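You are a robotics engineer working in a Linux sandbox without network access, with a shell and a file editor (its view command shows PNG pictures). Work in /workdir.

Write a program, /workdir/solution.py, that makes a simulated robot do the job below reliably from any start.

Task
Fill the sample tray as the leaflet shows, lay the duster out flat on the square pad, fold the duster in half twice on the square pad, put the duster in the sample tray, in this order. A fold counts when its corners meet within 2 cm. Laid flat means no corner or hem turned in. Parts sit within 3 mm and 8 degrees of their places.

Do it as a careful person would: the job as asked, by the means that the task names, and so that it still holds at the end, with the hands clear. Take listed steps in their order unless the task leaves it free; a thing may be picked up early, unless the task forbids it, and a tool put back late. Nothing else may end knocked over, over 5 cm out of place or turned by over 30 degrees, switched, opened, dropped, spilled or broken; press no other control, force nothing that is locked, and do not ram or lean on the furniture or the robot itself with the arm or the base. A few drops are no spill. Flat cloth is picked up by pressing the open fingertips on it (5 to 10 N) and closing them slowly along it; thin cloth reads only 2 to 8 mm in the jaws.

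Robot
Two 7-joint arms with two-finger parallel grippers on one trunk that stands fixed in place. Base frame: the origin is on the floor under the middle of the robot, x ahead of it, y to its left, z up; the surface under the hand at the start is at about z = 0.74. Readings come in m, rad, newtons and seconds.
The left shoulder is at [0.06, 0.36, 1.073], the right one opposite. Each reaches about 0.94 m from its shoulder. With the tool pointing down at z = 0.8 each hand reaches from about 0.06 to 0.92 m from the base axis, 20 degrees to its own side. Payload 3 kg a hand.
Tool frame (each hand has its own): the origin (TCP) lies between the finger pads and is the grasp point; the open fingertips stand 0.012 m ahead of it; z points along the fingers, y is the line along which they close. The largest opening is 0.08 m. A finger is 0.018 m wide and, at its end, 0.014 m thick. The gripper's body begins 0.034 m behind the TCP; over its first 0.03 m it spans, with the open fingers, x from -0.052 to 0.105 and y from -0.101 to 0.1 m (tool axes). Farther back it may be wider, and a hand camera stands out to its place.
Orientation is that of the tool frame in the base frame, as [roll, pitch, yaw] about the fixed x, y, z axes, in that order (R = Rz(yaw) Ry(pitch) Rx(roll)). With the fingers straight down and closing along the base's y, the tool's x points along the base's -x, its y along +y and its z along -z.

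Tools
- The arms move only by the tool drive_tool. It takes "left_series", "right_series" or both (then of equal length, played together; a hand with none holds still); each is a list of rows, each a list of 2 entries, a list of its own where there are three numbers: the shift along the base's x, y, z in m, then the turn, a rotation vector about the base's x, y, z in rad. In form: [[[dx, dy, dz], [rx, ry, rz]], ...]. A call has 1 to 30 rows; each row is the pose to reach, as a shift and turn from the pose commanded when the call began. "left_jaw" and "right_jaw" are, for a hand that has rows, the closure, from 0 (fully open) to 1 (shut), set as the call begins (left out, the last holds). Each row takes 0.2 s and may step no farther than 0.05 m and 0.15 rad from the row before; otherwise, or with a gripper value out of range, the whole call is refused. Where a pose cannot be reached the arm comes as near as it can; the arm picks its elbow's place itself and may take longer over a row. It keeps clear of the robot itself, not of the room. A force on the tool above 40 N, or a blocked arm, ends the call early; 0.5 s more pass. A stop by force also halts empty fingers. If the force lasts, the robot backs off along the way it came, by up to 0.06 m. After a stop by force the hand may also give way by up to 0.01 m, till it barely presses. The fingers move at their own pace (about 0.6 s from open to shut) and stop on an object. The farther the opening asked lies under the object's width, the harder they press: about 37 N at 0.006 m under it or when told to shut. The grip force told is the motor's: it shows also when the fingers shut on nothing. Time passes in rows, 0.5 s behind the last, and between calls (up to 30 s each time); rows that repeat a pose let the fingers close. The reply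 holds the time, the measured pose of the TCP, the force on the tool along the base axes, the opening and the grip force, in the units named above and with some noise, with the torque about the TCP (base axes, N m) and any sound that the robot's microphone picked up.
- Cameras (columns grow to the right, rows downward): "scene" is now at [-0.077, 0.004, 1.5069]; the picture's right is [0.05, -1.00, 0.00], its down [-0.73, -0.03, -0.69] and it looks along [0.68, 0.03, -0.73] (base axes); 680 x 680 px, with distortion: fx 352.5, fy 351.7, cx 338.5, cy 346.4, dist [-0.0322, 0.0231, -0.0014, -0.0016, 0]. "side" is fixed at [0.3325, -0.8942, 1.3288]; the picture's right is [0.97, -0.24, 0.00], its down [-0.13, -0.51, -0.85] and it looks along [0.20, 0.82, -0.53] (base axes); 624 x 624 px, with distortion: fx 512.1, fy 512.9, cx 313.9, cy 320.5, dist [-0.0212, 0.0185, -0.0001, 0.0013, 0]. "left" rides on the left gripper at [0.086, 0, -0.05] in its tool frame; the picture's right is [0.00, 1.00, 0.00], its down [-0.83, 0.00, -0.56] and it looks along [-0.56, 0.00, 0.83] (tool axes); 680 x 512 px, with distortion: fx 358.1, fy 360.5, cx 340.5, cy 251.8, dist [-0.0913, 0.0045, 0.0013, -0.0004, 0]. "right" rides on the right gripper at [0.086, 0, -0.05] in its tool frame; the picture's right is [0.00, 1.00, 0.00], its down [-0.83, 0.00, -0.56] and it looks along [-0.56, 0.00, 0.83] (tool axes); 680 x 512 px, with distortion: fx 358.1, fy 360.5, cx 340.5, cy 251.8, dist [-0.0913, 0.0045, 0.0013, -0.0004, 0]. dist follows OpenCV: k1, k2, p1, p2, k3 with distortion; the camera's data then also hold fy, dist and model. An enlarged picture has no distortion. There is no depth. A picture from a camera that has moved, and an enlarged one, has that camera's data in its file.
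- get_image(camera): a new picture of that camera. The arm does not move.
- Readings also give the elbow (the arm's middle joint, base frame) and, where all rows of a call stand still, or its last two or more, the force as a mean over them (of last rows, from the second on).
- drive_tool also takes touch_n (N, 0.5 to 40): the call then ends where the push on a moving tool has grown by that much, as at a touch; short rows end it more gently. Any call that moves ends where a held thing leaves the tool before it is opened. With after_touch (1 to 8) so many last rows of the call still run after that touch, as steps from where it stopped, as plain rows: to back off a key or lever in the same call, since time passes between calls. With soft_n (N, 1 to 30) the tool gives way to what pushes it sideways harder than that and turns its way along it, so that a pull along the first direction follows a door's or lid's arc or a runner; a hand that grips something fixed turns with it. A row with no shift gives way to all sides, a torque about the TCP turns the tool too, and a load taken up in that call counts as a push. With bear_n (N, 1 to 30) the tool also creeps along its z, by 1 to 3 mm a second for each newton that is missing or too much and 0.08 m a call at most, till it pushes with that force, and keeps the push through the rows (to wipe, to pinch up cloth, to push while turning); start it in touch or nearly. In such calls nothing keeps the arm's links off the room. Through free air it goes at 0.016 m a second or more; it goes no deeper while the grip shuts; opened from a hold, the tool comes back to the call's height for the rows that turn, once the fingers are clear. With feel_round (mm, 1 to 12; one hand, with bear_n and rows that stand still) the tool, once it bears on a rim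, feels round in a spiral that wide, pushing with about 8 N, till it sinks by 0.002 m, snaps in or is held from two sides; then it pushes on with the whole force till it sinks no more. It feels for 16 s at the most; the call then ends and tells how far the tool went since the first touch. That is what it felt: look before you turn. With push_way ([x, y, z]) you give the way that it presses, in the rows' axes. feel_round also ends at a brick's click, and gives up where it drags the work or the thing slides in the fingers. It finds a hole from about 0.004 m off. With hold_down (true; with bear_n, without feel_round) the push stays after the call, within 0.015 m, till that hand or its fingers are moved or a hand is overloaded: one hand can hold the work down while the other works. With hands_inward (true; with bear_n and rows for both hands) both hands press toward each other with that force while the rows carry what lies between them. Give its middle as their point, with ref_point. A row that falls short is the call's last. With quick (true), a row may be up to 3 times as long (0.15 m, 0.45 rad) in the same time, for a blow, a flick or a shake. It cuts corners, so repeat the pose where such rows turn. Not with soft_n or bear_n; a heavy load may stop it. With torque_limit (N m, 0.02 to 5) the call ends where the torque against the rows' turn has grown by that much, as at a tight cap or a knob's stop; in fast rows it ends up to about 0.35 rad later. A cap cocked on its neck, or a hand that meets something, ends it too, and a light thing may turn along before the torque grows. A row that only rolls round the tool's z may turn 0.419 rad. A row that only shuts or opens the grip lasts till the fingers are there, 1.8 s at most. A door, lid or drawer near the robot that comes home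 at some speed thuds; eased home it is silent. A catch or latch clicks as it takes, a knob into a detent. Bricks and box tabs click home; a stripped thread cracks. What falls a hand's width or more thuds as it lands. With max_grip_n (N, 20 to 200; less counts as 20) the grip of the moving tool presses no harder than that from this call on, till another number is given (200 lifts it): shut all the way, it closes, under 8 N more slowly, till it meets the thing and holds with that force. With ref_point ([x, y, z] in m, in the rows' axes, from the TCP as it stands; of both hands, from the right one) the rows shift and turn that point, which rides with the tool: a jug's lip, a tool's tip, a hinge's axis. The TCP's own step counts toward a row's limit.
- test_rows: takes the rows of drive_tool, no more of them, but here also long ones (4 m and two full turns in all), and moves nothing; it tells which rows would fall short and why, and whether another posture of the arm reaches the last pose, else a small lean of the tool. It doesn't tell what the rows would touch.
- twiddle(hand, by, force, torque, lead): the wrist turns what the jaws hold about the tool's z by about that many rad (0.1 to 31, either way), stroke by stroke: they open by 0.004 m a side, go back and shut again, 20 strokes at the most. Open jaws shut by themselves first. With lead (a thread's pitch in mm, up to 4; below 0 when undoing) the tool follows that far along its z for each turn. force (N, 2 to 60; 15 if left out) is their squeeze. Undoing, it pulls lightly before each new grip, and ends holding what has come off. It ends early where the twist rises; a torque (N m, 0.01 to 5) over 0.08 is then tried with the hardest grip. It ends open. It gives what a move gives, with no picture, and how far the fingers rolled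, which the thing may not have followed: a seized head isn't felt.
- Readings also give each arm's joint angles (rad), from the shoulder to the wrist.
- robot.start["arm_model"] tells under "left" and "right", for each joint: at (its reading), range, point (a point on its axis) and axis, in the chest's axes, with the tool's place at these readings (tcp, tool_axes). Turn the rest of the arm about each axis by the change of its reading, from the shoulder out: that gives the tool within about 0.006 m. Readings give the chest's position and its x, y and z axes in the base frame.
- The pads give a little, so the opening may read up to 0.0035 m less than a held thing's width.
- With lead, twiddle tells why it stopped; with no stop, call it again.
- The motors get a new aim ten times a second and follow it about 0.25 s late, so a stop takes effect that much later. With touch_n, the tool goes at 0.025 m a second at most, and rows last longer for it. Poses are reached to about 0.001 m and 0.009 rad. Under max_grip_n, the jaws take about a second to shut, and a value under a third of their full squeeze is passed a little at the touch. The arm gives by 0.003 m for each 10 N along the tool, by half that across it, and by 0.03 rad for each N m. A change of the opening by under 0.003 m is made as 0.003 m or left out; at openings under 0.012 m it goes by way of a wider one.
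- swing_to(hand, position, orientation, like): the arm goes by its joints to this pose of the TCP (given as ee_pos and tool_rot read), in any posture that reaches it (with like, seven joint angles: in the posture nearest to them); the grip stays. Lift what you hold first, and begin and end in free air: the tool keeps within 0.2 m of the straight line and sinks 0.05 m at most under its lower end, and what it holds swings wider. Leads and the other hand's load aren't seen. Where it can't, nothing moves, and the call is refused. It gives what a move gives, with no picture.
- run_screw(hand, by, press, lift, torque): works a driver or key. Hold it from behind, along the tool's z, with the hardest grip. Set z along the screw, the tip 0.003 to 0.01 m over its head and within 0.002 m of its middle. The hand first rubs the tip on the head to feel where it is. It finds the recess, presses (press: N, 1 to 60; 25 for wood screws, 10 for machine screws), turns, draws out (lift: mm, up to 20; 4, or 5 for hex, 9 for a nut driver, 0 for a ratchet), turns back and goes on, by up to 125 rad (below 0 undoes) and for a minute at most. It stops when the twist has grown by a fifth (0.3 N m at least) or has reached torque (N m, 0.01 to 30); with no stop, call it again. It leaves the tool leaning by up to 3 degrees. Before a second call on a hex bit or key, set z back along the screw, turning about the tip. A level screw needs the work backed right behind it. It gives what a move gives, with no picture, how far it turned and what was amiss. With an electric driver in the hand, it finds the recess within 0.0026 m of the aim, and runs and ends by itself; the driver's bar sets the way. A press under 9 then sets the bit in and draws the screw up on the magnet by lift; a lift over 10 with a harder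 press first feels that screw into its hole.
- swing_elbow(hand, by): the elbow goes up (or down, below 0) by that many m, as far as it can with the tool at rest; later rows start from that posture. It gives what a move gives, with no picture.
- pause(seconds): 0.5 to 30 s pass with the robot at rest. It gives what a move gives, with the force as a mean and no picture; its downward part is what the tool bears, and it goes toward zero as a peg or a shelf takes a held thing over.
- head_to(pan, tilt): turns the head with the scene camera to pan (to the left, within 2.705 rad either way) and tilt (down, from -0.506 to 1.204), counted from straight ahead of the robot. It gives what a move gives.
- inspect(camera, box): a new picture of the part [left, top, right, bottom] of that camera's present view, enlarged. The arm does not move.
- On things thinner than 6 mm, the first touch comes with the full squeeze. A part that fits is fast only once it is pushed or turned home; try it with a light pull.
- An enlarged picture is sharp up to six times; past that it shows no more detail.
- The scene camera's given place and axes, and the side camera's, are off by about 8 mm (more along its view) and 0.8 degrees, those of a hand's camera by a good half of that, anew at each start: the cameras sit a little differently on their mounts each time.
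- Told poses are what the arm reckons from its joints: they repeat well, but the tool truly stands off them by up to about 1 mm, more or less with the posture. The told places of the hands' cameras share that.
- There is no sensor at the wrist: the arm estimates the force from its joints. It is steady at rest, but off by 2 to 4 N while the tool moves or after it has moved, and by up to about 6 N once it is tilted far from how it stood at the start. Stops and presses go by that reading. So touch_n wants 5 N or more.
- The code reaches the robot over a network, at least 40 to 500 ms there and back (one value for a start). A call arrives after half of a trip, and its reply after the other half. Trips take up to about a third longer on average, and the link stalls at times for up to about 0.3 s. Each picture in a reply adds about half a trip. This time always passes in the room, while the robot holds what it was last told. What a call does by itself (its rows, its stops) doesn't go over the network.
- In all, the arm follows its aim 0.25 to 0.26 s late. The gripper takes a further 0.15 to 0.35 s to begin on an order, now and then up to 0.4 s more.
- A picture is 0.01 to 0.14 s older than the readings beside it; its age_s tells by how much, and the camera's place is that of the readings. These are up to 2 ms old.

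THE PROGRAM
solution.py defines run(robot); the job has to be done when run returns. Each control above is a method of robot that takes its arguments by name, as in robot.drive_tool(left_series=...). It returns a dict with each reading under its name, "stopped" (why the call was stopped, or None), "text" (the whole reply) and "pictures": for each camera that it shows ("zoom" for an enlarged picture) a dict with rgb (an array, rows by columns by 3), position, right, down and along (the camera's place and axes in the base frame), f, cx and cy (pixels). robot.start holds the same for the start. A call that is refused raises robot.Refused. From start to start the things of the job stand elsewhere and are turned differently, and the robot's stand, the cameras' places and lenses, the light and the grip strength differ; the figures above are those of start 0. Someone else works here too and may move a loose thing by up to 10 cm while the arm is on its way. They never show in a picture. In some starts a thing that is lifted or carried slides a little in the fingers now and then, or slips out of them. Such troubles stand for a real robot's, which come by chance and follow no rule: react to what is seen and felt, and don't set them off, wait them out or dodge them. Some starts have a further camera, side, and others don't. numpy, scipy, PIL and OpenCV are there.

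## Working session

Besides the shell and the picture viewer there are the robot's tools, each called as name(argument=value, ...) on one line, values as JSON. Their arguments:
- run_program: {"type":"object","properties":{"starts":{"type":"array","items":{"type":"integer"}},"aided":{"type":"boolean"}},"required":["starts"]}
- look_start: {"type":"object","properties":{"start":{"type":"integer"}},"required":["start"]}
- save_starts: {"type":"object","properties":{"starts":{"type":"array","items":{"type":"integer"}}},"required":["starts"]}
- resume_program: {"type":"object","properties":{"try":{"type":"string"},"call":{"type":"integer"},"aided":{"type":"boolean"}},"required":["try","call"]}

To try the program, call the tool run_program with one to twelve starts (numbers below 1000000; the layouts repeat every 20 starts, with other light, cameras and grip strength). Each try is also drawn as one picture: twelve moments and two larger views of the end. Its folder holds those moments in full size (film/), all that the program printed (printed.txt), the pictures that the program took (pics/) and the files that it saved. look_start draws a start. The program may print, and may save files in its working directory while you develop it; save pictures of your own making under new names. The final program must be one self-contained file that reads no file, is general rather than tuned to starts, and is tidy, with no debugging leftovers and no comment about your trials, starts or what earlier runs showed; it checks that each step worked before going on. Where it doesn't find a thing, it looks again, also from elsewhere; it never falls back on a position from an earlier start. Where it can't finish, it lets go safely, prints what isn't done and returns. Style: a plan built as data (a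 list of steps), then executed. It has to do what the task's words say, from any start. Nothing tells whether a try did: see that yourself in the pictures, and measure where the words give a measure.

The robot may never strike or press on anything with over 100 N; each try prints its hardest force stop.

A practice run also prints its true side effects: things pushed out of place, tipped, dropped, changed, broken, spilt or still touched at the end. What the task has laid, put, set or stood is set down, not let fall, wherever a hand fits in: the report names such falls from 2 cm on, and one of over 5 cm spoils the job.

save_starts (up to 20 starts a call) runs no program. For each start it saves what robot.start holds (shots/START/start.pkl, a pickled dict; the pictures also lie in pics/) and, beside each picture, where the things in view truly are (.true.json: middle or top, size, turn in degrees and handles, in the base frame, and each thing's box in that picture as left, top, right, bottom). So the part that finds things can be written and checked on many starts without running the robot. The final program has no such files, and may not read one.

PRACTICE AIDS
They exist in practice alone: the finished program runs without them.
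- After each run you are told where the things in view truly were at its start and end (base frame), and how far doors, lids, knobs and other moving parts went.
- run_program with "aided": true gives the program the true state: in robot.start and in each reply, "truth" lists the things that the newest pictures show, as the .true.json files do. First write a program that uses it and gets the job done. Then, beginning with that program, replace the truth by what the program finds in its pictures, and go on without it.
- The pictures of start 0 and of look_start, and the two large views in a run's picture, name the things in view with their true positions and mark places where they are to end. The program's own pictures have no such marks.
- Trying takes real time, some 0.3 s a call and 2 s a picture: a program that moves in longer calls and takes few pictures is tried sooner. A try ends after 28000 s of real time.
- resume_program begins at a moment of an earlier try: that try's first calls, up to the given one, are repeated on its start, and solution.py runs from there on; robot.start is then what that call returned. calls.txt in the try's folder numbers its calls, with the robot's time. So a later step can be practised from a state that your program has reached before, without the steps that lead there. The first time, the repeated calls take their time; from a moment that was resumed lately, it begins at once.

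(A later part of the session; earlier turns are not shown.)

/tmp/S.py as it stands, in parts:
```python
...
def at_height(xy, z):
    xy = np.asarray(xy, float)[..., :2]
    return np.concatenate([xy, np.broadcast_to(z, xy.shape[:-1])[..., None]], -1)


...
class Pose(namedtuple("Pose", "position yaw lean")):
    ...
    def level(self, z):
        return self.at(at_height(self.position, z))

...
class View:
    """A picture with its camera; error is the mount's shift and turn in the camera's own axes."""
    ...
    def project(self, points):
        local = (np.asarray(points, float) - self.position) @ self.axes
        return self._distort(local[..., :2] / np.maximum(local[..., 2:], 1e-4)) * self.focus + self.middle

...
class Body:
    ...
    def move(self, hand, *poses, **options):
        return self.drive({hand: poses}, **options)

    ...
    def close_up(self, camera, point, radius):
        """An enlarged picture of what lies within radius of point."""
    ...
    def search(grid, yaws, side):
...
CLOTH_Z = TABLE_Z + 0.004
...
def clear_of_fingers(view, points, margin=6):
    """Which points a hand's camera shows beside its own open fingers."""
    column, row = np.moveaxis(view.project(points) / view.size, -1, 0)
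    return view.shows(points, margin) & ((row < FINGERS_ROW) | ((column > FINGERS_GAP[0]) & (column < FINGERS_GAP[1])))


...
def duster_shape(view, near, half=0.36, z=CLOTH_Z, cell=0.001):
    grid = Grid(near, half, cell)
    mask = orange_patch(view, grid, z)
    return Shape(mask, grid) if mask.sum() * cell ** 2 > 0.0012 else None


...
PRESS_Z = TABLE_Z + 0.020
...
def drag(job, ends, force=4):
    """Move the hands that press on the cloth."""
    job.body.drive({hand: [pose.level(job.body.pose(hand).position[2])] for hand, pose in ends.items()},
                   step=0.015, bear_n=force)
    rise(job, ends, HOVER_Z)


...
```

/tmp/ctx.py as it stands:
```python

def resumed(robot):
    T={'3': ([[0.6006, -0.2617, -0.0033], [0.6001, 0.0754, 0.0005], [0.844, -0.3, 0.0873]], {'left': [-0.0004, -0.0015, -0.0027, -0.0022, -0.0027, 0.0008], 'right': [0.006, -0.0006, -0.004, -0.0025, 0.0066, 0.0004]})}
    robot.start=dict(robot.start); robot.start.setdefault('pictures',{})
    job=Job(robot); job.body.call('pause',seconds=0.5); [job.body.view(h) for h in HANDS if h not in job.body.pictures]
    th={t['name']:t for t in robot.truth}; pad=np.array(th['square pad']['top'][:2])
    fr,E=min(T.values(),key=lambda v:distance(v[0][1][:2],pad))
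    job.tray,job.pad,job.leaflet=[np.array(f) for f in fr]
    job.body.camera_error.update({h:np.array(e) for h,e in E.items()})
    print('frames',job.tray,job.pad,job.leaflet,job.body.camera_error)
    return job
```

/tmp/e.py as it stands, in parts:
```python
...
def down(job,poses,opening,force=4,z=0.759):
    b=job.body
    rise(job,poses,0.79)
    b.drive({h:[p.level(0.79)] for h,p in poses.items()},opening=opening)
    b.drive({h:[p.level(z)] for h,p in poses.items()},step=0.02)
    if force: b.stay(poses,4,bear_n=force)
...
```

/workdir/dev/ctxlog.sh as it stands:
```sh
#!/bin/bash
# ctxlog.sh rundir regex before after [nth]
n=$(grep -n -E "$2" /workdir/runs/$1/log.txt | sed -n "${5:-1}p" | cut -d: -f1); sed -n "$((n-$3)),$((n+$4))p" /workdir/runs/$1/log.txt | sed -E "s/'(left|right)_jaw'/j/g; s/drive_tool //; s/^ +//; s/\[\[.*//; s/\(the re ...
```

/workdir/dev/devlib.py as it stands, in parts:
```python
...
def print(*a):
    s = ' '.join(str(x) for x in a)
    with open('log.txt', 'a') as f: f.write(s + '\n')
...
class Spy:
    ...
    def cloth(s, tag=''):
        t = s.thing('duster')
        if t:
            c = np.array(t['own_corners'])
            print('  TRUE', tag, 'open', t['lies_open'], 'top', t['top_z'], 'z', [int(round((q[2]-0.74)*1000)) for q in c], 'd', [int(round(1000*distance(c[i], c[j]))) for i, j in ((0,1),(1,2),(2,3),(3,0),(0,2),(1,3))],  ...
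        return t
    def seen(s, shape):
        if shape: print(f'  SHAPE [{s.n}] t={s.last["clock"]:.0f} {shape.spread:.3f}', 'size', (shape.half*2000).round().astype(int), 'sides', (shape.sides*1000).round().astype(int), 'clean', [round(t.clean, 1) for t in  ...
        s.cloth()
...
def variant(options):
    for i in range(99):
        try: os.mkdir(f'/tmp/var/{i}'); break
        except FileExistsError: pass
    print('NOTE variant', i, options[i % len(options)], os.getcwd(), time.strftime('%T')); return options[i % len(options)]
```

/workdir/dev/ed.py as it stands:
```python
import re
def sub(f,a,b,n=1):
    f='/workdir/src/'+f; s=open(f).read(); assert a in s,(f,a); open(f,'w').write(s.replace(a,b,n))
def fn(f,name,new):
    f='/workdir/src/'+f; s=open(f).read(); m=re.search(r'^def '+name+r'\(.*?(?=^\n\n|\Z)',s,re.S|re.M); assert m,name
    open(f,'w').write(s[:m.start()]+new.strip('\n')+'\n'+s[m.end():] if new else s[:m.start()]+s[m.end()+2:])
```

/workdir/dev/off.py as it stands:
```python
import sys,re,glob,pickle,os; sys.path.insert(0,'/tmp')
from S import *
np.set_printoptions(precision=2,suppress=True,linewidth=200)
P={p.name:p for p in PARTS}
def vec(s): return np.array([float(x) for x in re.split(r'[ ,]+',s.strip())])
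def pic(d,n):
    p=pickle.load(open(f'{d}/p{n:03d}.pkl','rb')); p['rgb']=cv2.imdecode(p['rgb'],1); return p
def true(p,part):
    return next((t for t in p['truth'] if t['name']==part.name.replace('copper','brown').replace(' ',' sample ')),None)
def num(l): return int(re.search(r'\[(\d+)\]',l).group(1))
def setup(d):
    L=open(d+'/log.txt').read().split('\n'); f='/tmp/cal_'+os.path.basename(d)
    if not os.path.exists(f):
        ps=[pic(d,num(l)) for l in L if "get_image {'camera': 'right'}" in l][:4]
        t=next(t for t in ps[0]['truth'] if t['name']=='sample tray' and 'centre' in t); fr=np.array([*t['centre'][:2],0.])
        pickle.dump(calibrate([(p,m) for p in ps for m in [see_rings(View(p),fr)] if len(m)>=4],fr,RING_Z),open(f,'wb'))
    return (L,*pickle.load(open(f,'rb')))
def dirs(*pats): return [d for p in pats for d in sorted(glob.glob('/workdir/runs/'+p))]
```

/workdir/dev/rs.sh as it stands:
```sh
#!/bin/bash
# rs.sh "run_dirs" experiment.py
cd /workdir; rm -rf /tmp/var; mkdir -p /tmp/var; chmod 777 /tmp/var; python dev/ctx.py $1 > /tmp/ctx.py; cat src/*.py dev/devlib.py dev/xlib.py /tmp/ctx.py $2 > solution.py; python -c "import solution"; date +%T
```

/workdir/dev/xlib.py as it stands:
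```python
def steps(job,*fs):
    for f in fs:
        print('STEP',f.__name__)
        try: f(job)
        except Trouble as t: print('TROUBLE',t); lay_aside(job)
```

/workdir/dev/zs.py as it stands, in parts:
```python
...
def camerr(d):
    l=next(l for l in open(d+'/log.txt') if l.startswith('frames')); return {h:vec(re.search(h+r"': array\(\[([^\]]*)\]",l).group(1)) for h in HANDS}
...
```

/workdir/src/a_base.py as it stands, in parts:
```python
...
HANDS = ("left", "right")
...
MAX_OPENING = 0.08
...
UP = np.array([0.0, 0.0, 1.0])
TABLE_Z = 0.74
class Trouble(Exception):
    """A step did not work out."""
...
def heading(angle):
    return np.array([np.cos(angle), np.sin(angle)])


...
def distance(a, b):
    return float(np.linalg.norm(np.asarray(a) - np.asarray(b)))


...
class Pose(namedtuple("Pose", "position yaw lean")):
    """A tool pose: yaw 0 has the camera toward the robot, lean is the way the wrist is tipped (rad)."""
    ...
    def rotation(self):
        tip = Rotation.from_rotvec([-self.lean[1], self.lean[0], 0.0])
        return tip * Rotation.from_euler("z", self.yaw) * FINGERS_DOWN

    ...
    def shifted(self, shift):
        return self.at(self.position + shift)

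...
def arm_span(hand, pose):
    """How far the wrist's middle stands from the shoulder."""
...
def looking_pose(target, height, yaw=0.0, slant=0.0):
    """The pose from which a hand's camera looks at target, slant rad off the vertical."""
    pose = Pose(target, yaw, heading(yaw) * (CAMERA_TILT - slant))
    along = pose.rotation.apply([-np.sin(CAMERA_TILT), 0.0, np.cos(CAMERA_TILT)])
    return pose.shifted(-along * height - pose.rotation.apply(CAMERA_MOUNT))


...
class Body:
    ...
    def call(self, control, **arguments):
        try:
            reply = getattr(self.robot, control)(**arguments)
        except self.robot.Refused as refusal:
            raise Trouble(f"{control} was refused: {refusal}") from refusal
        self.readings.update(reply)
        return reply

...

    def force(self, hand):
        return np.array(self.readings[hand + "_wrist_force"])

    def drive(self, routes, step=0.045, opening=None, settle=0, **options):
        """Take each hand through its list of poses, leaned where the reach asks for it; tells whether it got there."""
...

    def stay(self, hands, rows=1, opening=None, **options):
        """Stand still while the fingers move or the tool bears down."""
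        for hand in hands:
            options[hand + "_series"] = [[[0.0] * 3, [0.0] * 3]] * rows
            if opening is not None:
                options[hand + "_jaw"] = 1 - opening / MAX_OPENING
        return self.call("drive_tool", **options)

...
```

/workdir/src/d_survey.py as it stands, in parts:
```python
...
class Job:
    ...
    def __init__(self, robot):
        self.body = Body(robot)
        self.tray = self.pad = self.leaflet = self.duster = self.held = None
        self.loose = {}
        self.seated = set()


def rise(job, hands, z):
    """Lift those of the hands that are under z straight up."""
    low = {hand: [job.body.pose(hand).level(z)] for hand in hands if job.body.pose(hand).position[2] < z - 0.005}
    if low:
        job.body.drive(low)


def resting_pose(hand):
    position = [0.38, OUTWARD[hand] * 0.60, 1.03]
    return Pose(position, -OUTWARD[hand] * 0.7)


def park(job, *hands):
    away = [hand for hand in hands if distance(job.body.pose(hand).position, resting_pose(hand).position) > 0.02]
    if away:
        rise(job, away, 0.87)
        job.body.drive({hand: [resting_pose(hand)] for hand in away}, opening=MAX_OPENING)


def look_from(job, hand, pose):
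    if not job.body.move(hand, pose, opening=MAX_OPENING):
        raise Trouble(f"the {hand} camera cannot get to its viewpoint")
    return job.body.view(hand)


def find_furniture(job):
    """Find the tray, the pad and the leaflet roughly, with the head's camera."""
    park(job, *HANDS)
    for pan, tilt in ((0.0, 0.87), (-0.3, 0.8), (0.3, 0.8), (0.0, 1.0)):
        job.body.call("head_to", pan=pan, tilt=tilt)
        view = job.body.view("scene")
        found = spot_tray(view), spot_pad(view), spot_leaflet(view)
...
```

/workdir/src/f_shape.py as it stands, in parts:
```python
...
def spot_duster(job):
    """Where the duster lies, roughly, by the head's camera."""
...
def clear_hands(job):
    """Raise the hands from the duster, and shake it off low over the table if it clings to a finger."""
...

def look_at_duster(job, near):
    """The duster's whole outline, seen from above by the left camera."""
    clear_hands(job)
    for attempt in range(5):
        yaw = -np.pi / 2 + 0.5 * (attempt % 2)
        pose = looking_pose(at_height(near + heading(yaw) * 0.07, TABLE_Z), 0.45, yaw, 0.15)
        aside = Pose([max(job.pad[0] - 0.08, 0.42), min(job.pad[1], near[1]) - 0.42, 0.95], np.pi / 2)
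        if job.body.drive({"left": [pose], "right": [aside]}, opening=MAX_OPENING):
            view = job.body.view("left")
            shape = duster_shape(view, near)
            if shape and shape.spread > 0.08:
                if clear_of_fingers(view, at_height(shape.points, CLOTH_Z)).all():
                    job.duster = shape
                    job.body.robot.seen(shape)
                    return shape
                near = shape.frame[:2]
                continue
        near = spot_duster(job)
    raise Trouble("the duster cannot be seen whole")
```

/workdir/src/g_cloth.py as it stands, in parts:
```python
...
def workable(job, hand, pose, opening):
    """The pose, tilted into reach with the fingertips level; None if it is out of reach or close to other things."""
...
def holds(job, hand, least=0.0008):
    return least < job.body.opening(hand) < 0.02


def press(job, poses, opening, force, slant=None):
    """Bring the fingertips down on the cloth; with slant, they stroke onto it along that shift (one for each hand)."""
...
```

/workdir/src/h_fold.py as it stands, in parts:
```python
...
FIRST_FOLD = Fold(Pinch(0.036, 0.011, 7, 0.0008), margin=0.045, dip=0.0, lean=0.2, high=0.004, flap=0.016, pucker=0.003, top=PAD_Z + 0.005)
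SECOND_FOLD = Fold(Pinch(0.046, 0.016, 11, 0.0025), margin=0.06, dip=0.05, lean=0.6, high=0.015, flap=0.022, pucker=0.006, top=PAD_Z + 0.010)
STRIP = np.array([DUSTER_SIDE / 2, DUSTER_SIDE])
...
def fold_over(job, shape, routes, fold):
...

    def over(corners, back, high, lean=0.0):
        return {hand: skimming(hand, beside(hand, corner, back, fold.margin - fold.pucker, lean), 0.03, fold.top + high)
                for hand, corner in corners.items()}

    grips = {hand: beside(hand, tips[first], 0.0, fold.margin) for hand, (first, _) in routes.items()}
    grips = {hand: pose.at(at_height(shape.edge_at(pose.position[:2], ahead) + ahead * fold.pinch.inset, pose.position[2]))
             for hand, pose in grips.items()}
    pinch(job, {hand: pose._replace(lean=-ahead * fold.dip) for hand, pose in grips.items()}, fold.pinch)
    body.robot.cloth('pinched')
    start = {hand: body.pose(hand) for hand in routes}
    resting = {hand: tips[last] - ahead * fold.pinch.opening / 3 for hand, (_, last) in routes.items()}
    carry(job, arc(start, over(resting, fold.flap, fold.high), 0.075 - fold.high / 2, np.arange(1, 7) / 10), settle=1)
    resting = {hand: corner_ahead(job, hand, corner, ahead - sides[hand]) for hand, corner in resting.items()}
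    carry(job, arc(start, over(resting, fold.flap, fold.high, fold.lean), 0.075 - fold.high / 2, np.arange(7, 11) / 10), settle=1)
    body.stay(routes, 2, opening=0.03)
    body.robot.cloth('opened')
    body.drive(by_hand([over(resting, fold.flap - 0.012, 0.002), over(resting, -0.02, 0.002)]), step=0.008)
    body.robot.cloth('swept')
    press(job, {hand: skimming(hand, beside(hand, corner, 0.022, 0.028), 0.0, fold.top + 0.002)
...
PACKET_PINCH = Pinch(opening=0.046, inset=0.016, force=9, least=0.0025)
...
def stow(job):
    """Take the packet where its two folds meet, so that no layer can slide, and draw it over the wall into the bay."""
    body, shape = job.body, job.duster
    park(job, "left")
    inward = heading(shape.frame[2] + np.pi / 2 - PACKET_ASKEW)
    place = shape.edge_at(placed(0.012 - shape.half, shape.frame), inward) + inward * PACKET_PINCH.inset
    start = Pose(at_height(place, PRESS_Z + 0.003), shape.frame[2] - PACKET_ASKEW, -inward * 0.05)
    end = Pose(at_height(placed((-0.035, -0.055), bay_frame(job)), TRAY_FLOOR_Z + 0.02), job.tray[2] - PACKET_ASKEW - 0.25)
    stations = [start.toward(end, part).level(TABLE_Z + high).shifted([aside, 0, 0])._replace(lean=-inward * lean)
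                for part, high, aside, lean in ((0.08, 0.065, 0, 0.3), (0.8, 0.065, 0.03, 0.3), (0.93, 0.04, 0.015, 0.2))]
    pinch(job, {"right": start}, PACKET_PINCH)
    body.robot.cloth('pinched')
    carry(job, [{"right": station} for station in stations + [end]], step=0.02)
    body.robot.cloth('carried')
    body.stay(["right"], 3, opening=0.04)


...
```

```bash
cd /workdir; W=230 dev/ctxlog.sh 056_start46 "does not lie folded" 3 12; echo; W=230 dev/ctxlog.sh 056_start50 "seen whole" 9 0;  echo; W=250 dev/ctxlog.sh 056_start60 "cannot be pinched where it lies\." 8 0; W=230 dev/ctxlog.sh 056_start53 "does not lie folded" 2 0; grep -n "passed its limit" runs/056*/log.txt | cut -c1-220
```

```text
[513] IMG 'right'}
SHAPE [513] 0.213 size [135 127] sides [139  91 125 123] clean [0.9, 0.4, 0.3, 0.7] n5 [ 0.582 -0.173 -0.026]
TRUE  open 0.22 top 0.77 z [6, 15, 15, 8] d [9, 8, 18, 7, 13, 12] h16 
Could not settle the duster in the tray: it does not lie folded in the bay.
STEP lay the duster flat on the pad 513
[514] {j: 0.0} Rx11 [0.3798, -0.6003, 1.0295] F[-1.9, -0.7, -0.6] o=0.0798/0.0
[515] head_to {'pan': 0.0, 'tilt': 0.87}
[516] IMG 'scene'}
[517] {j: 0.0, j: 0.0} Lx23 [0.5906, -0.2409, 1.1027] F[-0.7, 0.6, -0.9] o=0.0798/0.1 Rx23 [0.4208, -0.603, 0.95] F[1.4, -0.6, -1.6] o=0.0798/0.1
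[518] IMG 'left'}
[519] {j: 0.0, j: 0.0} Lx8 [0.6099, -0.2362, 1.1032] F[-0.5, -0.4, -0.6] o=0.0798/0.0 Rx8 [0.4195, -0.605, 0.9501] F[-0.2, -0.1, 0.4] o=0.0798/0.0
[520] IMG 'left'}
[521] {j: 0.0, j: 0.0} Lx20 [0.3795, 0.6003, 1.0293] F[0.7, -1.1, -0.6] o=0.0798/0.1 Rx20 [0.3808, -0.5995, 1.0308] F[0.5, -1.3, 0.1] o=0.0798/0.0
[522] head_to {'pan': 0.0, 'tilt': 0.87}
[523] IMG 'scene'}
[524] {j: 0.0, j: 0.0} Lx23 [0.5912, -0.2417, 1.1022] F[-0.1, 0.7, 0.0] o=0.0798/0.0 Rx23 [0.4194, -0.6029, 0.9496] F[0.2, -1.7, -0.9] o=0.0798/0.0

[742] IMG 'scene'}
[743] {j: 0.0, j: 0.0} Lx6 [0.3482, 0.2538, 0.9134] F[0.0, 1.5, -1.1] o=0.08/0.0 Rx6 [0.3831, -0.2347, 0.9588] F[-0.9, 1.7, 0.5] o=0.0797/0.0 left hand out of reach, approached as far as the arm can: row 1 (row 1: joint 5, 6 at it
[744] {j: 0.0, j: 0.0} Lx9 [0.348, 0.2551, 0.9133] F[0.0, 1.3, -1.4] o=0.08/0.1 Rx9 [0.3821, -0.2746, 0.9669] F[1.5, 0.4, -0.4] o=0.0797/0.1 left hand out of reach, approached as far as the arm can: row 1 (row 1: joint 5, 6 at its
[745] head_to {'pan': 0.0, 'tilt': 0.87}
[746] IMG 'scene'}
[747] {j: 0.0, j: 0.0} Lx6 [0.3478, 0.2531, 0.9146] F[0.3, 0.6, -1.1] o=0.08/0.0 Rx6 [0.3886, -0.2786, 0.9635] F[-0.8, -0.5, 1.7] o=0.0797/0.1 left hand out of reach, approached as far as the arm can: row 1 (row 1: joint 5, 6 at i
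[748] {j: 0.0, j: 0.0} Lx9 [0.348, 0.2543, 0.9142] F[1.3, 0.9, -1.3] o=0.08/0.2 Rx9 [0.3875, -0.3134, 0.9712] F[0.8, 2.2, 0.3] o=0.0797/0.1 left hand out of reach, approached as far as the arm can: row 1 (row 1: joint 5, 6 at its 
[749] head_to {'pan': 0.0, 'tilt': 0.87}
[750] IMG 'scene'}
Could not lay the duster flat on the pad: the duster cannot be seen whole.

[298] {j: 0.0, j: 0.0} Lx13 [0.5999, 0.1662, 1.1026] F[1.7, -0.3, 0.0] o=0.0799/0.0 Rx13 [0.5196, -0.1945, 0.9498] F[0.4, -0.4, -1.0] o=0.0799/0.0
[299] IMG 'left'}
SHAPE [299] 0.254 size [137 138] sides [134 131 128 137] clean [0.8, 0.8, 0.3, 0.9] n3 [0.679 0.29  0.066]
TRUE  open 0.25 top 0.769 z [19, 3, 7, 3] d [23, 18, 13, 19, 25, 14] h22 
[300] inspect {'camera': 'left', 'box': [399, 36, 514, 123]}
ZOOM 300 2
STEP put the duster in the tray 300
[301] {j: 0.0} Lx11 [0.3806, 0.599, 1.03] F[2.4, -1.4, 1.5] o=0.0799/0.0
Could not put the duster in the tray: the duster cannot be pinched where it lies.
SHAPE [482] 0.223 size [141 130] sides [131  97 139 115] clean [0.3, 0.3, 0.4, 0.4] n4 [ 0.677 -0.127  0.071]
TRUE  open 0.23 top 0.772 z [6, 22, 8, 9] d [20, 21, 15, 4, 12, 17] h16 
Could not settle the duster in the tray: it does not lie folded in the bay.
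runs/056_start43/log.txt:580:   [469] t=872.0 drive_tool {'bear_n': 7} Lx7 [0.6855, 0.2412, 0.7594] F[-0.3, 0.7, 3.6] o=0.0317/0.1 Rx7 [0.5987, 0.0141, 0.7537] F[-2.4, -0.3, -1.3] o=0.0314/0.0 stopped in row 4 (right han
runs/056_start43/log.txt:626:   [509] t=963.4 drive_tool {'bear_n': 7, 'left_jaw': 1.0, 'right_jaw': 1.0} Lx3 [0.6978, 0.2665, 0.756] F[-1.4, 1.4, 3.0] o=0.0074/11.5 Rx3 [0.6156, 0.0338, 0.7539] F[-1.5, -0.5, -1.5] o=0.0
runs/056_start47/log.txt:521:   [390] t=519.9 drive_tool {'bear_n': 7, 'left_jaw': 1.0, 'right_jaw': 1.0} Lx3 [0.5559, 0.262, 0.7563] F[-0.2, -0.7, 2.0] o=0.0125/0.1 Rx3 [0.6603, 0.0629, 0.7549] F[-2.0, 0.1, 0.1] o=0.021
runs/056_start50/log.txt:352:   [268] t=388.2 drive_tool {'touch_n': 6} Rx5 [0.3145, -0.3203, 0.767] F[-0.2, 1.7, 2.6] o=0.0259/26.9 stopped in row 5 (right hand): the force on the tool passed its limit at 40 N (the read
runs/056_start50/log.txt:403:   [307] t=441.0 drive_tool {'touch_n': 6} Rx5 [0.3153, -0.276, 0.7667] F[-0.8, 0.0, 0.8] o=0.0253/27.5 stopped in row 5 (right hand): the force on the tool passed its limit at 40 N (the read
runs/056_start53/log.txt:363:   [294] t=536.2 drive_tool {'bear_n': 7, 'left_jaw': 1.0, 'right_jaw': 1.0} Lx3 [0.5352, 0.3459, 0.7561] F[0.7, -0.3, 4.7] o=0.0045/3.9 Rx3 [0.6465, 0.1497, 0.7543] F[-0.8, 0.7, 1.7] o=0.004
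```

```bash
cd /workdir; python - <<'EOF'
import re,glob
for d in sorted(glob.glob('runs/056*')):
    L=open(d+'/log.txt').read().split('\n'); out=[]; cur=None
    for l in L:
        if l.startswith('  RING'):
            cur=[' '.join(x[:3] for x in l.split()[1:3]),'s'+l.split()[-1],'',[]]; out.append(cur)
        if l.startswith('  OFFSET'): cur[2]='o%.1f,%.1f'%tuple(map(float,re.findall(r'-?\d+\.?\d*',l)))
        if l.startswith('  DEPTH'): cur[3].append(round(float(re.search(r'\[([^\]]*)\]',l).group(1).split()[2])))
    off=any(c[2] for c in out)
    print(d[-2:],' | '.join(f"{c[0]} {c[1]} {c[2]} {c[3]}".replace(', ',',') for c in out if off or len(c[3])>1 or abs(float(c[1][1:]))>2), 'z1',[c[3][-1] for c in out if c[3]] if not off else '')
EOF
```

```text
41 sil ref s-0.6  [7,0] | blu len s0.7  [6,-1] z1 [-1, 0, -1, -1, 0, -1, 0, -1, -1, 0, -1]
43 sil ref s0.4  [6,6,6,6,7,-1] | pur len s0.6  [6,-1] | gre len s0.1  [7,0] | red len s-1.9  [6,7,0] z1 [-1, -1, 0, -1, -1, -1, 0, -1, 0, -1, 0]
44  z1 [-1, -1, 0, -1, -1, 0, 0, 0, -1, -1, 0]
46 cop ref s0.3 o0.5,-1.6 [6,-1] | whi ref s0.3 o-0.7,-1.4 [-1] | bla ref s-0.6 o-0.9,-0.5 [0] | gol ref s0.1 o1.5,-0.1 [6,7,7,6,7,7,7,-1] | sil ref s0.2 o-1.4,0.1 [0] | pur len s-0.8 o-0.9,1.6 [0] | pin len s0.4 o-0.9,0.7 [2] | blu len s-0.5 o-1.0,-0.3 [7,-1] | gre len s0.2 o0.6,1.3 [7,6,7,7,8,0] | yel len s-0.4 o-1.2,-1.6 [0] | red len s-0.5 o-1.2,-0.2 [0] z1 
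47 cop ref s0.5 o1.5,1.4 [6,7,7,7,7,6,7,7,7,-1] | whi ref s-0.3 o0.1,0.9 [-1] | bla ref s-1.5 o0.5,2.0 [7,7,6,8,7,7,7,7,7,8,7,-1] | gol ref s-0.8 o-1.9,-0.3 [7,8,6,8,0] | sil ref s0.6 o0.1,-1.4 [0] | pur len s-0.8 o0.0,1.4 [-1] | pin len s-1.5 o-0.4,1.4 [6,7,-1] | blu len s0.2 o0.7,-2.0 [7,0] | gre len s-1.4 o-2.1,0.1 [7,7,7,7,-1] | yel len s-0.0 o-1.2,-1.4 [8,8,8,8,7,7,7,8,7,8,7,8,6] | yel len s-0.9 o0.4,0.8 [-1] | red len s-1.8 o1.6,0.7 [6,7,-1] z1 
49 bla ref s-0.2  [7,8,0] | sil ref s0.3  [6,7,-1] | pur len s-0.0  [7,0] z1 [0, 0, 0, -1, -1, 0, 0, -1, 0, 0, -1]
50 cop ref s0.3 o0.0,-1.9 [7,7,7,6,7,6,6,5,6,6,7,5,6] | cop ref s0.5 o1.9,0.5 [7,7,7,7,7,5,7,7,7,6,7,7,7] | cop ref s-0.0 o0.2,-1.5 [-1] | whi ref s0.3 o-1.0,2.0 [5,7,-1] | bla ref s-0.6 o0.4,-1.0 [0] | gol ref s0.7 o1.7,-0.0 [7,7,6,0] | sil ref s0.2 o-1.7,-0.7 [-1] | pur len s-2.8 o-0.6,0.6 [6,7,6,7,6,7,7,7,-1] | pin len s-2.0 o0.0,2.1 [6,6,6,6,5,5,5,6,-1] | blu len s0.6 o1.1,0.6 [8,8,7,8,8,7,7,8,7,7,7,6,8] | blu len s-0.4 o-1.0,1.0 [6,7,-1] | gre len s-1.6 o1.7,-1.1 [6,7,6,5,7,6,7,-1] | yel len s-0.7 o2.3,0.5 [8,8,8,7,8,7,8,8,8,7,8,6,7] | yel len s-0.5 o-1.5,1.2 [8,8,7,8,0] | red len s-0.5 o1.8,0.2 [7,7,7,0] z1 
51 whi ref s0.8  [6,-1] | pin len s-2.4  [6] z1 [-1, -1, 0, -1, -1, -1, 6]
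53  z1 [-1, -1, 0, 0, 0, 0, -1, -1, 0, 0, 0]
55 bla ref s-0.5  [7,8,0] | pin len s-0.9  [6,6,6] z1 [0, -1, 0, 0, 0, -1, 6]
58 whi ref s0.8  [5,5,7,-1] | bla ref s0.4  [6,-1] z1 [-1, -1, -1, -1, 0, 0, 0, -1, -1, -1, 0]
60  z1 [-1, -1, 0, -1, 0, -1, -1, 0, -1, -1, 0]
```

```bash
cd /workdir/dev; cat ../src/*.py > /tmp/S.py; python - <<'EOF'
from zs import *
d='/workdir/runs/056_start46'; ims=[]
for n in (513,518,520):
    p=pic(d,n); v=View(p,camerr(d)[p['cam']]); s=duster_shape(v,np.array([.59,-.17])); print(n,s.spread,s.frame,clear_of_fingers(v,at_height(s.points,CLOTH_Z)).mean())
    im=np.ascontiguousarray(p['rgb'][...,::-1]); cv2.polylines(im,[np.int32(v.project(at_height(s.points,CLOTH_Z)))],True,(255,0,0),1); ims.append(cv2.resize(im,None,fx=.7,fy=.7))
cv2.imwrite('../view/a.png',np.hstack(ims))
EOF
```

```text
513 0.23392108179382512 [ 0.58 -0.17 -0.03] 1.0
518 0.1997923943385375 [ 0.58 -0.18 -0.04] 0.7081545064377682Traceback (most recent call last):
  File "<stdin>", line 4, in <module>
AttributeError: 'NoneType' object has no attribute 'spread'
```

View /workdir/view/a.png

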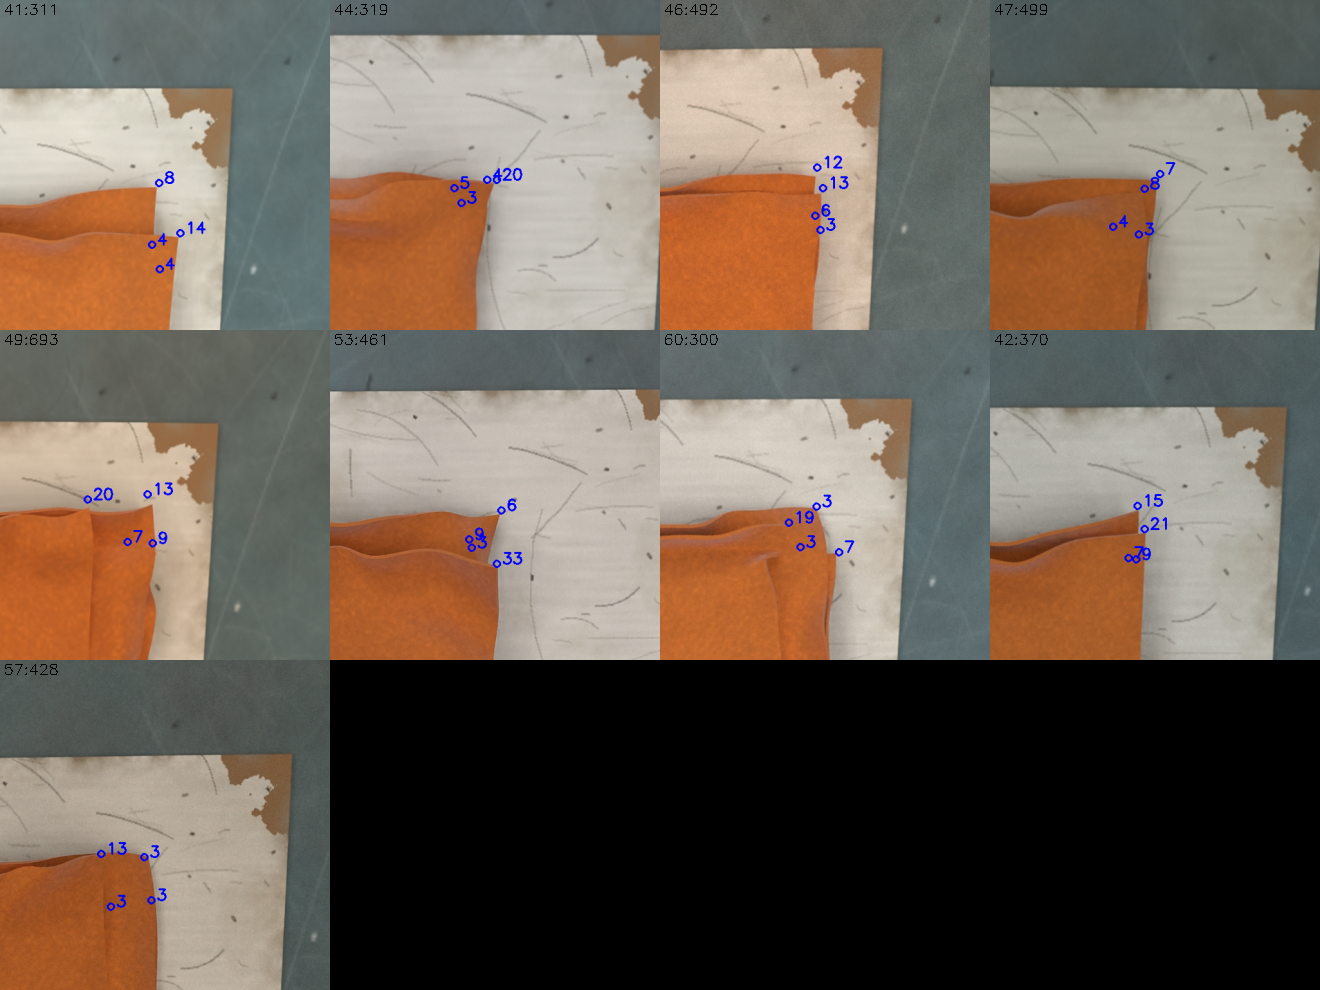

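```bash
cd /workdir/dev; python - <<'EOF'
from zs import *
d='/workdir/runs/056_start46'; ims=[]
for n in (518,520):
    p=pic(d,n); print(p['position'],p['along']); ims.append(cv2.resize(p['rgb'][...,::-1],None,fx=.6,fy=.6))
cv2.imwrite('../view/a.png',np.hstack(ims))
EOF
```

```text
[ 0.57 -0.16  1.15] [ 0.31 -0.54 -0.78]
[ 0.56 -0.16  1.13] [ 0.47 -0.59 -0.66]
```

View /workdir/view/a.png

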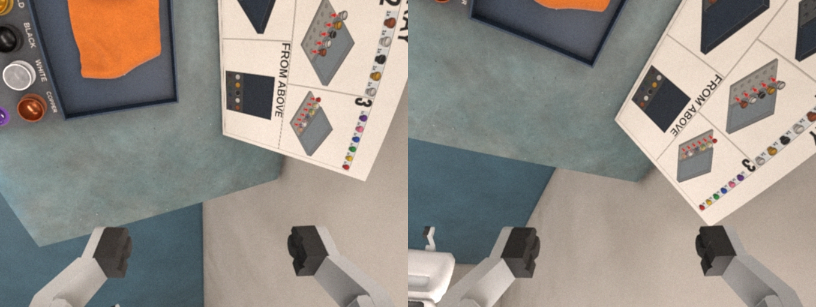

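```bash
cd /workdir/dev; cat xlib.py ctx.py; python - <<'EOF'
from ed import *
sub('d_survey.py','''        self.loose = {}
''','''        self.loose, self.rest_joints = {}, {}
''')
fn('d_survey.py','park','''
def park(job, *hands):
    """Take hands to their resting poses, each arm in the posture it first had there."""
    body = job.body
    away = [hand for hand in hands if distance(body.pose(hand).position, resting_pose(hand).position) > 0.02]
    if away:
        rise(job, away, 0.87)
        body.drive({hand: [resting_pose(hand)] for hand in away}, opening=MAX_OPENING)
    for hand in hands:
        pose, joints = resting_pose(hand), job.rest_joints.setdefault(hand, body.joints(hand))
        if distance(body.joints(hand), joints) > 0.2:
            body.call("swing_to", hand=hand, position=pose.position.tolist(),
                      orientation=pose.rotation.as_euler("xyz").tolist(), like=joints)


def unwind(job, slack):
    """Park the arms whose joints have crept round, as they do when a hand goes in circles."""
    park(job, *(hand for hand in HANDS if abs(job.body.joints(hand)[2]) > slack))
''')
sub('a_base.py','''    def force(self, hand):
        return np.array(self.readings[hand + "_wrist_force"])
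''','''    def joints(self, hand):
        return list(self.readings[hand + "_joint angles"])
''')
fn('f_shape.py','look_at_duster','''
def overhead_poses(job, near, turn):
    """The camera that can look down on a place, and the poses of both hands for that."""
    yaw = -np.pi / 2 + turn
    left = looking_pose(at_height(near + heading(yaw) * 0.07, TABLE_Z), 0.45, yaw, 0.15)
    if arm_span("left", left) < 0.72:
        aside = Pose([max(job.pad[0] - 0.08, 0.42), min(job.pad[1], near[1]) - 0.42, 0.95], np.pi / 2)
        return "left", {"left": [left], "right": [aside]}
    park(job, "left")
    return "right", {"right": [looking_pose(at_height(near, TABLE_Z), 0.42, turn, 0.2)]}


def look_at_duster(job, near):
    """The duster's whole outline, seen from above."""
    clear_hands(job)
    for attempt in range(5):
        camera, routes = overhead_poses(job, near, 0.5 * (attempt % 2))
        if job.body.drive(routes, opening=MAX_OPENING):
            view = job.body.view(camera)
            shape = duster_shape(view, near)
            if shape and shape.spread > 0.08:
                if clear_of_fingers(view, at_height(shape.points, CLOTH_Z)).all():
                    job.duster = shape
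                    job.body.robot.seen(shape)
                    unwind(job, 0.4)
                    return shape
                near = shape.frame[:2]
                continue
        near = spot_duster(job)
    raise Trouble("the duster cannot be seen whole")
''')
fn('g_cloth.py','pinch','''
def pinch(job, poses, how, inward=None):
    """Press the open fingertips on the cloth and close them slowly along it.

    With inward, the finger on that side stays where it is and the other one comes to it, so that no layer is dragged.
    """
    body, poses = job.body, {hand: workable(job, hand, pose, how.opening) for hand, pose in poses.items()}
    if not all(poses.values()):
        raise Trouble("the duster cannot be pinched where it lies")
    press(job, poses, how.opening, how.force)
    if inward is None:
        body.stay(poses, 3, opening=0.0, bear_n=how.force)
    else:
        widths = np.linspace(how.opening, 0.012, 6)
        for width, narrower in zip(widths, [*widths[1:], 0.0]):
            body.stay(poses, 2, narrower, at_height(inward * min(width - narrower, 0.008) / 2, 0.0), bear_n=how.force)
    body.drive({hand: [body.pose(hand).shifted(UP * 0.012)] for hand in poses}, step=0.006, opening=0.0)
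    if not all(holds(job, hand, how.least) for hand in poses):
        raise Trouble("the pinch did not take the cloth")
''')
sub('a_base.py','''    def stay(self, hands, rows=1, opening=None, **options):
        """Stand still while the fingers move or the tool bears down."""
        for hand in hands:
            options[hand + "_series"] = [[[0.0] * 3, [0.0] * 3]] * rows''','''    def stay(self, hands, rows=1, opening=None, shift=(0.0, 0.0, 0.0), **options):
        """Stand still, after a small shift at most, while the fingers move or the tool bears down."""
        for hand in hands:
            options[hand + "_series"] = [[[float(v) for v in shift], [0.0] * 3]] * rows''')
sub('h_fold.py','''for hand, pose in grips.items()}, fold.pinch)''','''for hand, pose in grips.items()}, fold.pinch, ahead)''')
sub('h_fold.py','''resting = {hand: tips[last] - ahead * fold.pinch.opening / 3 for hand''','''resting = {hand: tips[last] for hand''')
sub('h_fold.py','pinch(job, {"right": start}, PACKET_PINCH)','pinch(job, {"right": start}, PACKET_PINCH, inward)')
sub('h_fold.py','flap=0.022','flap=0.027')
EOF
grep -n "force(" ../src/*.py
cat > x.py <<'EOF'
@dev
def run(robot):
    job=resumed(robot); variant(['step']); look_at_duster(job,job.pad[:2]); steps(job,fold_twice,stow,settle)
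EOF
cd ..; dev/rs.sh "040_start9 042_start7 041_start5" dev/x.py
```

```text
def steps(job,*fs):
    for f in fs:
        print('STEP',f.__name__)
        try: f(job)
        except Trouble as t: print('TROUBLE',t); lay_aside(job)
import sys,re
T={}
for r in sys.argv[1:]:
  L=open(f'/workdir/runs/{r}/log.txt').read().split('\n')
  for l in L:
    if l.startswith('frames'):
        fr=[[float(x) for x in v.split()] for v in re.findall(r"\[([^\]]*)\]",l)[:3]]
        E={h:[float(x) for x in v.split(',')] for h,v in re.findall(r"'(left|right)': array\(\[([^\]]*)\]",l)}
        T[r.split('start')[1]]=(fr,E); break
print(f'''
def resumed(robot):
    T={T}
    robot.start=dict(robot.start); robot.start.setdefault('pictures',{{}})
    job=Job(robot); job.body.call('pause',seconds=0.5); [job.body.view(h) for h in HANDS if h not in job.body.pictures]
    th={{t['name']:t for t in robot.truth}}; pad=np.array(th['square pad']['top'][:2])
    fr,E=min(T.values(),key=lambda v:distance(v[0][1][:2],pad))
    job.tray,job.pad,job.leaflet=[np.array(f) for f in fr]
    job.body.camera_error.update({{h:np.array(e) for h,e in E.items()}})
    print('frames',job.tray,job.pad,job.leaflet,job.body.camera_error)
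    return job
''')
03:32:16
```

resume_program(try="040_start9", call=107, aided=true)

```text
start 9: the program ran to its end; ended at 301 s after 55 calls; force stops 0; side effects: none; picture: runs/058_start9/film.png
truly, at the start (base frame, m): gold sample reflector middle [0.403, -0.516, 0.754], turned 93.0 degrees; white sample reflector middle [0.588, -0.691, 0.754], turned 176.0 degrees; silver sample reflector middle [0.64, -0.62, 0.754], turned -170.0 degrees; brown sample reflector middle [0.352, -0.6, 0.754], turned -20.0 degrees; black sample reflector middle [0.592, -0.52, 0.754], turned -40.0 degrees; blue sample lens middle [0.444, -0.597, 0.751], turned -105.0 degrees; pink sample lens middle [0.464, -0.529, 0.751], turned -118.0 degrees; red sample lens middle [0.425, -0.712, 0.751], turned 39.0 degrees; purple sample lens middle [0.662, -0.501, 0.751], turned 139.0 degrees; yellow sample lens middle [0.525, -0.718, 0.751], turned -156.0 degrees; green sample lens middle [0.677, -0.557, 0.751], turned 18.0 degrees; duster middle [0.541, 0.327, 0.756], its own corners [[0.516, 0.395, 0.741], [0.475, 0.328, 0.742], [0.597, 0.248, 0.741], [0.651, 0.41, 0.745]], 37% lying open; square pad top [0.5, 0.025, 0.742], turned -90.0 degrees; sample tray top [0.567, -0.31, 0.745], turned -90.0 degrees; sample tray middle [0.5, -0.31, 0.754], turned -90.0 degrees; sample tray leaflet middle [0.854, -0.266, 0.873], turned -96.0 degrees
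truly, at the end (base frame, m): gold sample reflector middle [0.403, -0.516, 0.754], turned 93.0 degrees; white sample reflector middle [0.588, -0.691, 0.754], turned 176.0 degrees; silver sample reflector middle [0.64, -0.62, 0.754], turned -170.0 degrees; brown sample reflector middle [0.352, -0.6, 0.754], turned -20.0 degrees; black sample reflector middle [0.592, -0.52, 0.754], turned -40.0 degrees; blue sample lens middle [0.444, -0.597, 0.751], turned -105.0 degrees; pink sample lens middle [0.464, -0.529, 0.751], turned -118.0 degrees; red sample lens middle [0.425, -0.712, 0.751], turned 39.0 degrees; purple sample lens middle [0.662, -0.501, 0.751], turned 139.0 degrees; yellow sample lens middle [0.525, -0.718, 0.751], turned -156.0 degrees; green sample lens middle [0.677, -0.557, 0.751], turned 18.0 degrees; duster middle [0.579, -0.323, 0.75], its own corners [[0.644, -0.261, 0.758], [0.631, -0.243, 0.756], [0.627, -0.253, 0.749], [0.629, -0.251, 0.747]], 26% lying open; square pad top [0.5, 0.025, 0.742], turned -90.0 degrees; sample tray top [0.567, -0.31, 0.745], turned -90.0 degrees; sample tray middle [0.5, -0.31, 0.754], turned -90.0 degrees; sample tray leaflet middle [0.854, -0.266, 0.873], turned -96.0 degrees
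```

```bash
cd /workdir; d=$(ls -d runs/* | tail -1); echo $d; python dev/rel.py $(basename $d); grep -E "bear_n.*jaw|Error|REFUSED" $d/log.txt | sed -E 's/drive_tool//' | cut -c1-150 | head -8
```

```text
runs/058_start9
== 058_start9 0 step
    S (2,-4,z3/12) (2,4,z12/11) len 265,257
   pinched S (6,0,z3/13) (2,5,z12/11) len 256,251
   AHEAD left [-3. -6.] [0.6293 0.1468] 
   ahead S (4,-2,z81/99) (2,5,z12/11) len 129,123
   opened P h42 d49 (5,-24,38) (2,-5,50) (-4,13,12) (-2,17,12)
   swept P h16 d21 (4,-2,26) (0,10,20) (-5,-6,7) (0,-2,8)
    P h16 d18 (6,0,17) (0,10,12) (-4,-6,6) (0,-3,6)
   pinched P h18 d19 (5,0,17) (0,10,13) (-5,-6,7) (-1,-4,6)
   carried P h20 d22 (10,-9,22) (-2,7,23) (-6,-1,10) (-3,2,9)
    P h21 d22 (11,-9,21) (-2,8,21) (-6,-1,9) (-3,1,8)
    P h22 d22 (11,-9,18) (-2,9,16) (-6,-1,9) (-4,1,7)
   [9] t=225.7  {'bear_n': 11, 'left_jaw': np.float64(0.51)} Lx2 [0.5691, -0.0939, 0.7556] F[-3.5, -3.9, 9.2] o=0.0392/2.7
   [10] t=226.7  {'bear_n': 11, 'left_jaw': np.float64(0.595)} Lx2 [0.5692, -0.0894, 0.7554] F[-4.3, -1.2, 10.0] o=0.0325/0.0
   [11] t=228.2  {'bear_n': 11, 'left_jaw': np.float64(0.68)} Lx2 [0.5701, -0.0854, 0.7555] F[-2.2, -0.9, 11.0] o=0.0256/0.1
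   [12] t=229.7  {'bear_n': 11, 'left_jaw': np.float64(0.765)} Lx2 [0.5702, -0.0825, 0.7556] F[-1.4, -3.7, 11.2] o=0.0183/0.0
   [13] t=230.7  {'bear_n': 11, 'left_jaw': np.float64(0.85)} Lx2 [0.5706, -0.0795, 0.7557] F[-0.2, -3.2, 10.6] o=0.0111/4.0
   [14] t=232.2  {'bear_n': 11, 'left_jaw': 1.0} Lx2 [0.571, -0.0756, 0.7558] F[-1.1, -3.3, 9.8] o=0.0032/44.6
   [34] t=267.1  {'bear_n': 9, 'right_jaw': np.float64(0.51)} Rx2 [0.5117, 0.0503, 0.7562] F[-1.6, -2.3, 6.9] o=0.0386/0.1
   [35] t=268.6  {'bear_n': 9, 'right_jaw': np.float64(0.595)} Rx2 [0.5137, 0.0541, 0.7563] F[-1.9, -1.2, 6.9] o=0.0319/0.1
```

```bash
cd /workdir; cat > dev/x.py <<'EOF'
def peeks(job,hand,corner,views):
    for yaw,slant,h in views:
        p=looking_pose(at_height(corner,0.748),h,yaw,slant)
        ok=job.body.move(hand,p,opening=0.08); job.body.close_up(hand,at_height(corner,0.748),0.04); print('  ZOOM',job.body.robot.n,ok,p.position)
@dev
def run(robot):
    job=resumed(robot); variant(['step']); s=look_at_duster(job,job.pad[:2])
    print('STEP in half'); peeks(job,'left',s.tips[2].place,[(-2.36,.6,.22),(-2.36,.9,.24)])
    steps(job,fold_twice); print('STEP half again')
    c=job.duster.tips[2].place
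    peeks(job,'left',c,[(-2.36,.3,.2),(-2.36,.6,.22),(-2.36,.9,.24),(-2.36,1.15,.28),(-1.57,.9,.24),(-3.1,.9,.24)])
    job.body.move('left',job.body.pose('left').level(.9))
    for way,f in (((0,-1),3),((0,1),3),((-1,0),3),((1,0),3),((0,-1),6),((0,1),6)):
        p=Pose(at_height(c-[.03,.03],PRESS_Z+.008),-np.pi/2 if way[0] else 0.)
        press(job,{'left':p},0.0,f); drag(job,{'left':p.shifted(at_height(np.array(way)*.01,0.))},f); job.body.view('left'); robot.cloth(f'drag{way[0]},{way[1]},{f}')
EOF
dev/rs.sh "040_start9" dev/x.py
```

```text
03:43:03
```

resume_program(try="040_start9", call=107, aided=true)

```text
start 9: the program ran to its end; ended at 326 s after 83 calls; force stops 0; side effects: none; picture: runs/059_start9/film.png
truly, at the start (base frame, m): gold sample reflector middle [0.403, -0.516, 0.754], turned 93.0 degrees; white sample reflector middle [0.588, -0.691, 0.754], turned 176.0 degrees; silver sample reflector middle [0.64, -0.62, 0.754], turned -170.0 degrees; brown sample reflector middle [0.352, -0.6, 0.754], turned -20.0 degrees; black sample reflector middle [0.592, -0.52, 0.754], turned -40.0 degrees; blue sample lens middle [0.444, -0.597, 0.751], turned -105.0 degrees; pink sample lens middle [0.464, -0.529, 0.751], turned -118.0 degrees; red sample lens middle [0.425, -0.712, 0.751], turned 39.0 degrees; purple sample lens middle [0.662, -0.501, 0.751], turned 139.0 degrees; yellow sample lens middle [0.525, -0.718, 0.751], turned -156.0 degrees; green sample lens middle [0.677, -0.557, 0.751], turned 18.0 degrees; duster middle [0.541, 0.327, 0.756], its own corners [[0.516, 0.395, 0.741], [0.475, 0.328, 0.742], [0.597, 0.248, 0.741], [0.651, 0.41, 0.745]], 37% lying open; square pad top [0.5, 0.025, 0.742],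 turned -90.0 degrees; sample tray top [0.567, -0.31, 0.745], turned -90.0 degrees; sample tray middle [0.5, -0.31, 0.754], turned -90.0 degrees; sample tray leaflet middle [0.854, -0.266, 0.873], turned -96.0 degrees
truly, at the end (base frame, m): gold sample reflector middle [0.403, -0.516, 0.754], turned 93.0 degrees; white sample reflector middle [0.588, -0.691, 0.754], turned 176.0 degrees; silver sample reflector middle [0.64, -0.62, 0.754], turned -170.0 degrees; brown sample reflector middle [0.352, -0.6, 0.754], turned -20.0 degrees; black sample reflector middle [0.592, -0.52, 0.754], turned -40.0 degrees; blue sample lens middle [0.444, -0.597, 0.751], turned -105.0 degrees; pink sample lens middle [0.464, -0.529, 0.751], turned -118.0 degrees; red sample lens middle [0.425, -0.712, 0.751], turned 39.0 degrees; purple sample lens middle [0.662, -0.501, 0.751], turned 139.0 degrees; yellow sample lens middle [0.525, -0.718, 0.751], turned -156.0 degrees; green sample lens middle [0.677, -0.557, 0.751], turned 18.0 degrees; duster middle [0.566, 0.09, 0.747], its own corners [[0.63, 0.151, 0.758], [0.626, 0.162, 0.754], [0.629, 0.147, 0.747], [0.632, 0.151, 0.745]], 26% lying open; square pad top [0.5, 0.025, 0.742], turned -90.0 degrees; sample tray top [0.567, -0.31, 0.745], turned -90.0 degrees; sample tray middle [0.5, -0.31, 0.754], turned -90.0 degrees
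```

```bash
cd /workdir; d=$(ls -d runs/* | tail -1); ABS=1 python dev/rel.py $(basename $d); grep -E "ZOOM|Error|REFUSED" $d/log.txt | cut -c1-150; cd dev; python zs.py 1 2 380 $(basename $d); cp ../view/a.png ../view/b.png;  python zs.py 2 4 380 $(basename $d); python -c "
import cv2; a=cv2.imread('../view/a.png'); a[380:,760:]=cv2.imread('../view/b.png'); cv2.imwrite('../view/a.png',a)"
```

```text
== 059_start9 0 step
    S (628,-113,3) (626,-109,12) (628,148,11) (630,152,12)
   pinched S (612,-108,3) (606,-107,11) (628,145,11) (630,149,12)
   AHEAD left [-4. -7.] [0.628 0.146] 
   ahead S (618,19,78) (616,21,97) (628,145,11) (630,149,12)
   opened P h13 d21 (628,147,30) (625,159,23) (628,146,9) (632,149,10)
   swept P h13 d21 (628,147,29) (626,159,22) (628,146,8) (632,149,10)
    P h16 d18 (631,150,20) (627,161,16) (631,146,7) (634,149,6)
   drag0,-1,3 P h15 d18 (631,150,20) (628,161,16) (631,146,7) (634,149,6)
   drag0,1,3 P h15 d18 (631,151,20) (628,161,16) (631,146,7) (634,149,6)
   drag-1,0,3 P h15 d18 (631,151,20) (628,161,16) (631,146,7) (634,149,6)
   drag1,0,3 P h15 d18 (632,150,20) (628,161,16) (631,146,7) (635,149,6)
   drag0,-1,6 P h14 d16 (632,143,19) (628,153,15) (631,139,7) (634,142,6)
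   drag0,1,6 P h15 d17 (630,151,18) (626,162,14) (629,147,7) (632,151,5)
  ZOOM 6 True [0.6591 0.1799 0.8797]
  ZOOM 8 True [0.6966 0.2171 0.875 ]
  ZOOM 36 True [0.6286 0.1579 0.866 ]
  ZOOM 38 True [0.6617 0.1907 0.8797]
  ZOOM 40 True [0.6992 0.228  0.875 ]
  ZOOM 42 True [0.7454 0.2738 0.8649]
  ZOOM 44 True [0.6345 0.2549 0.875 ]
  ZOOM 46 True [0.7255 0.1676 0.875 ]
```

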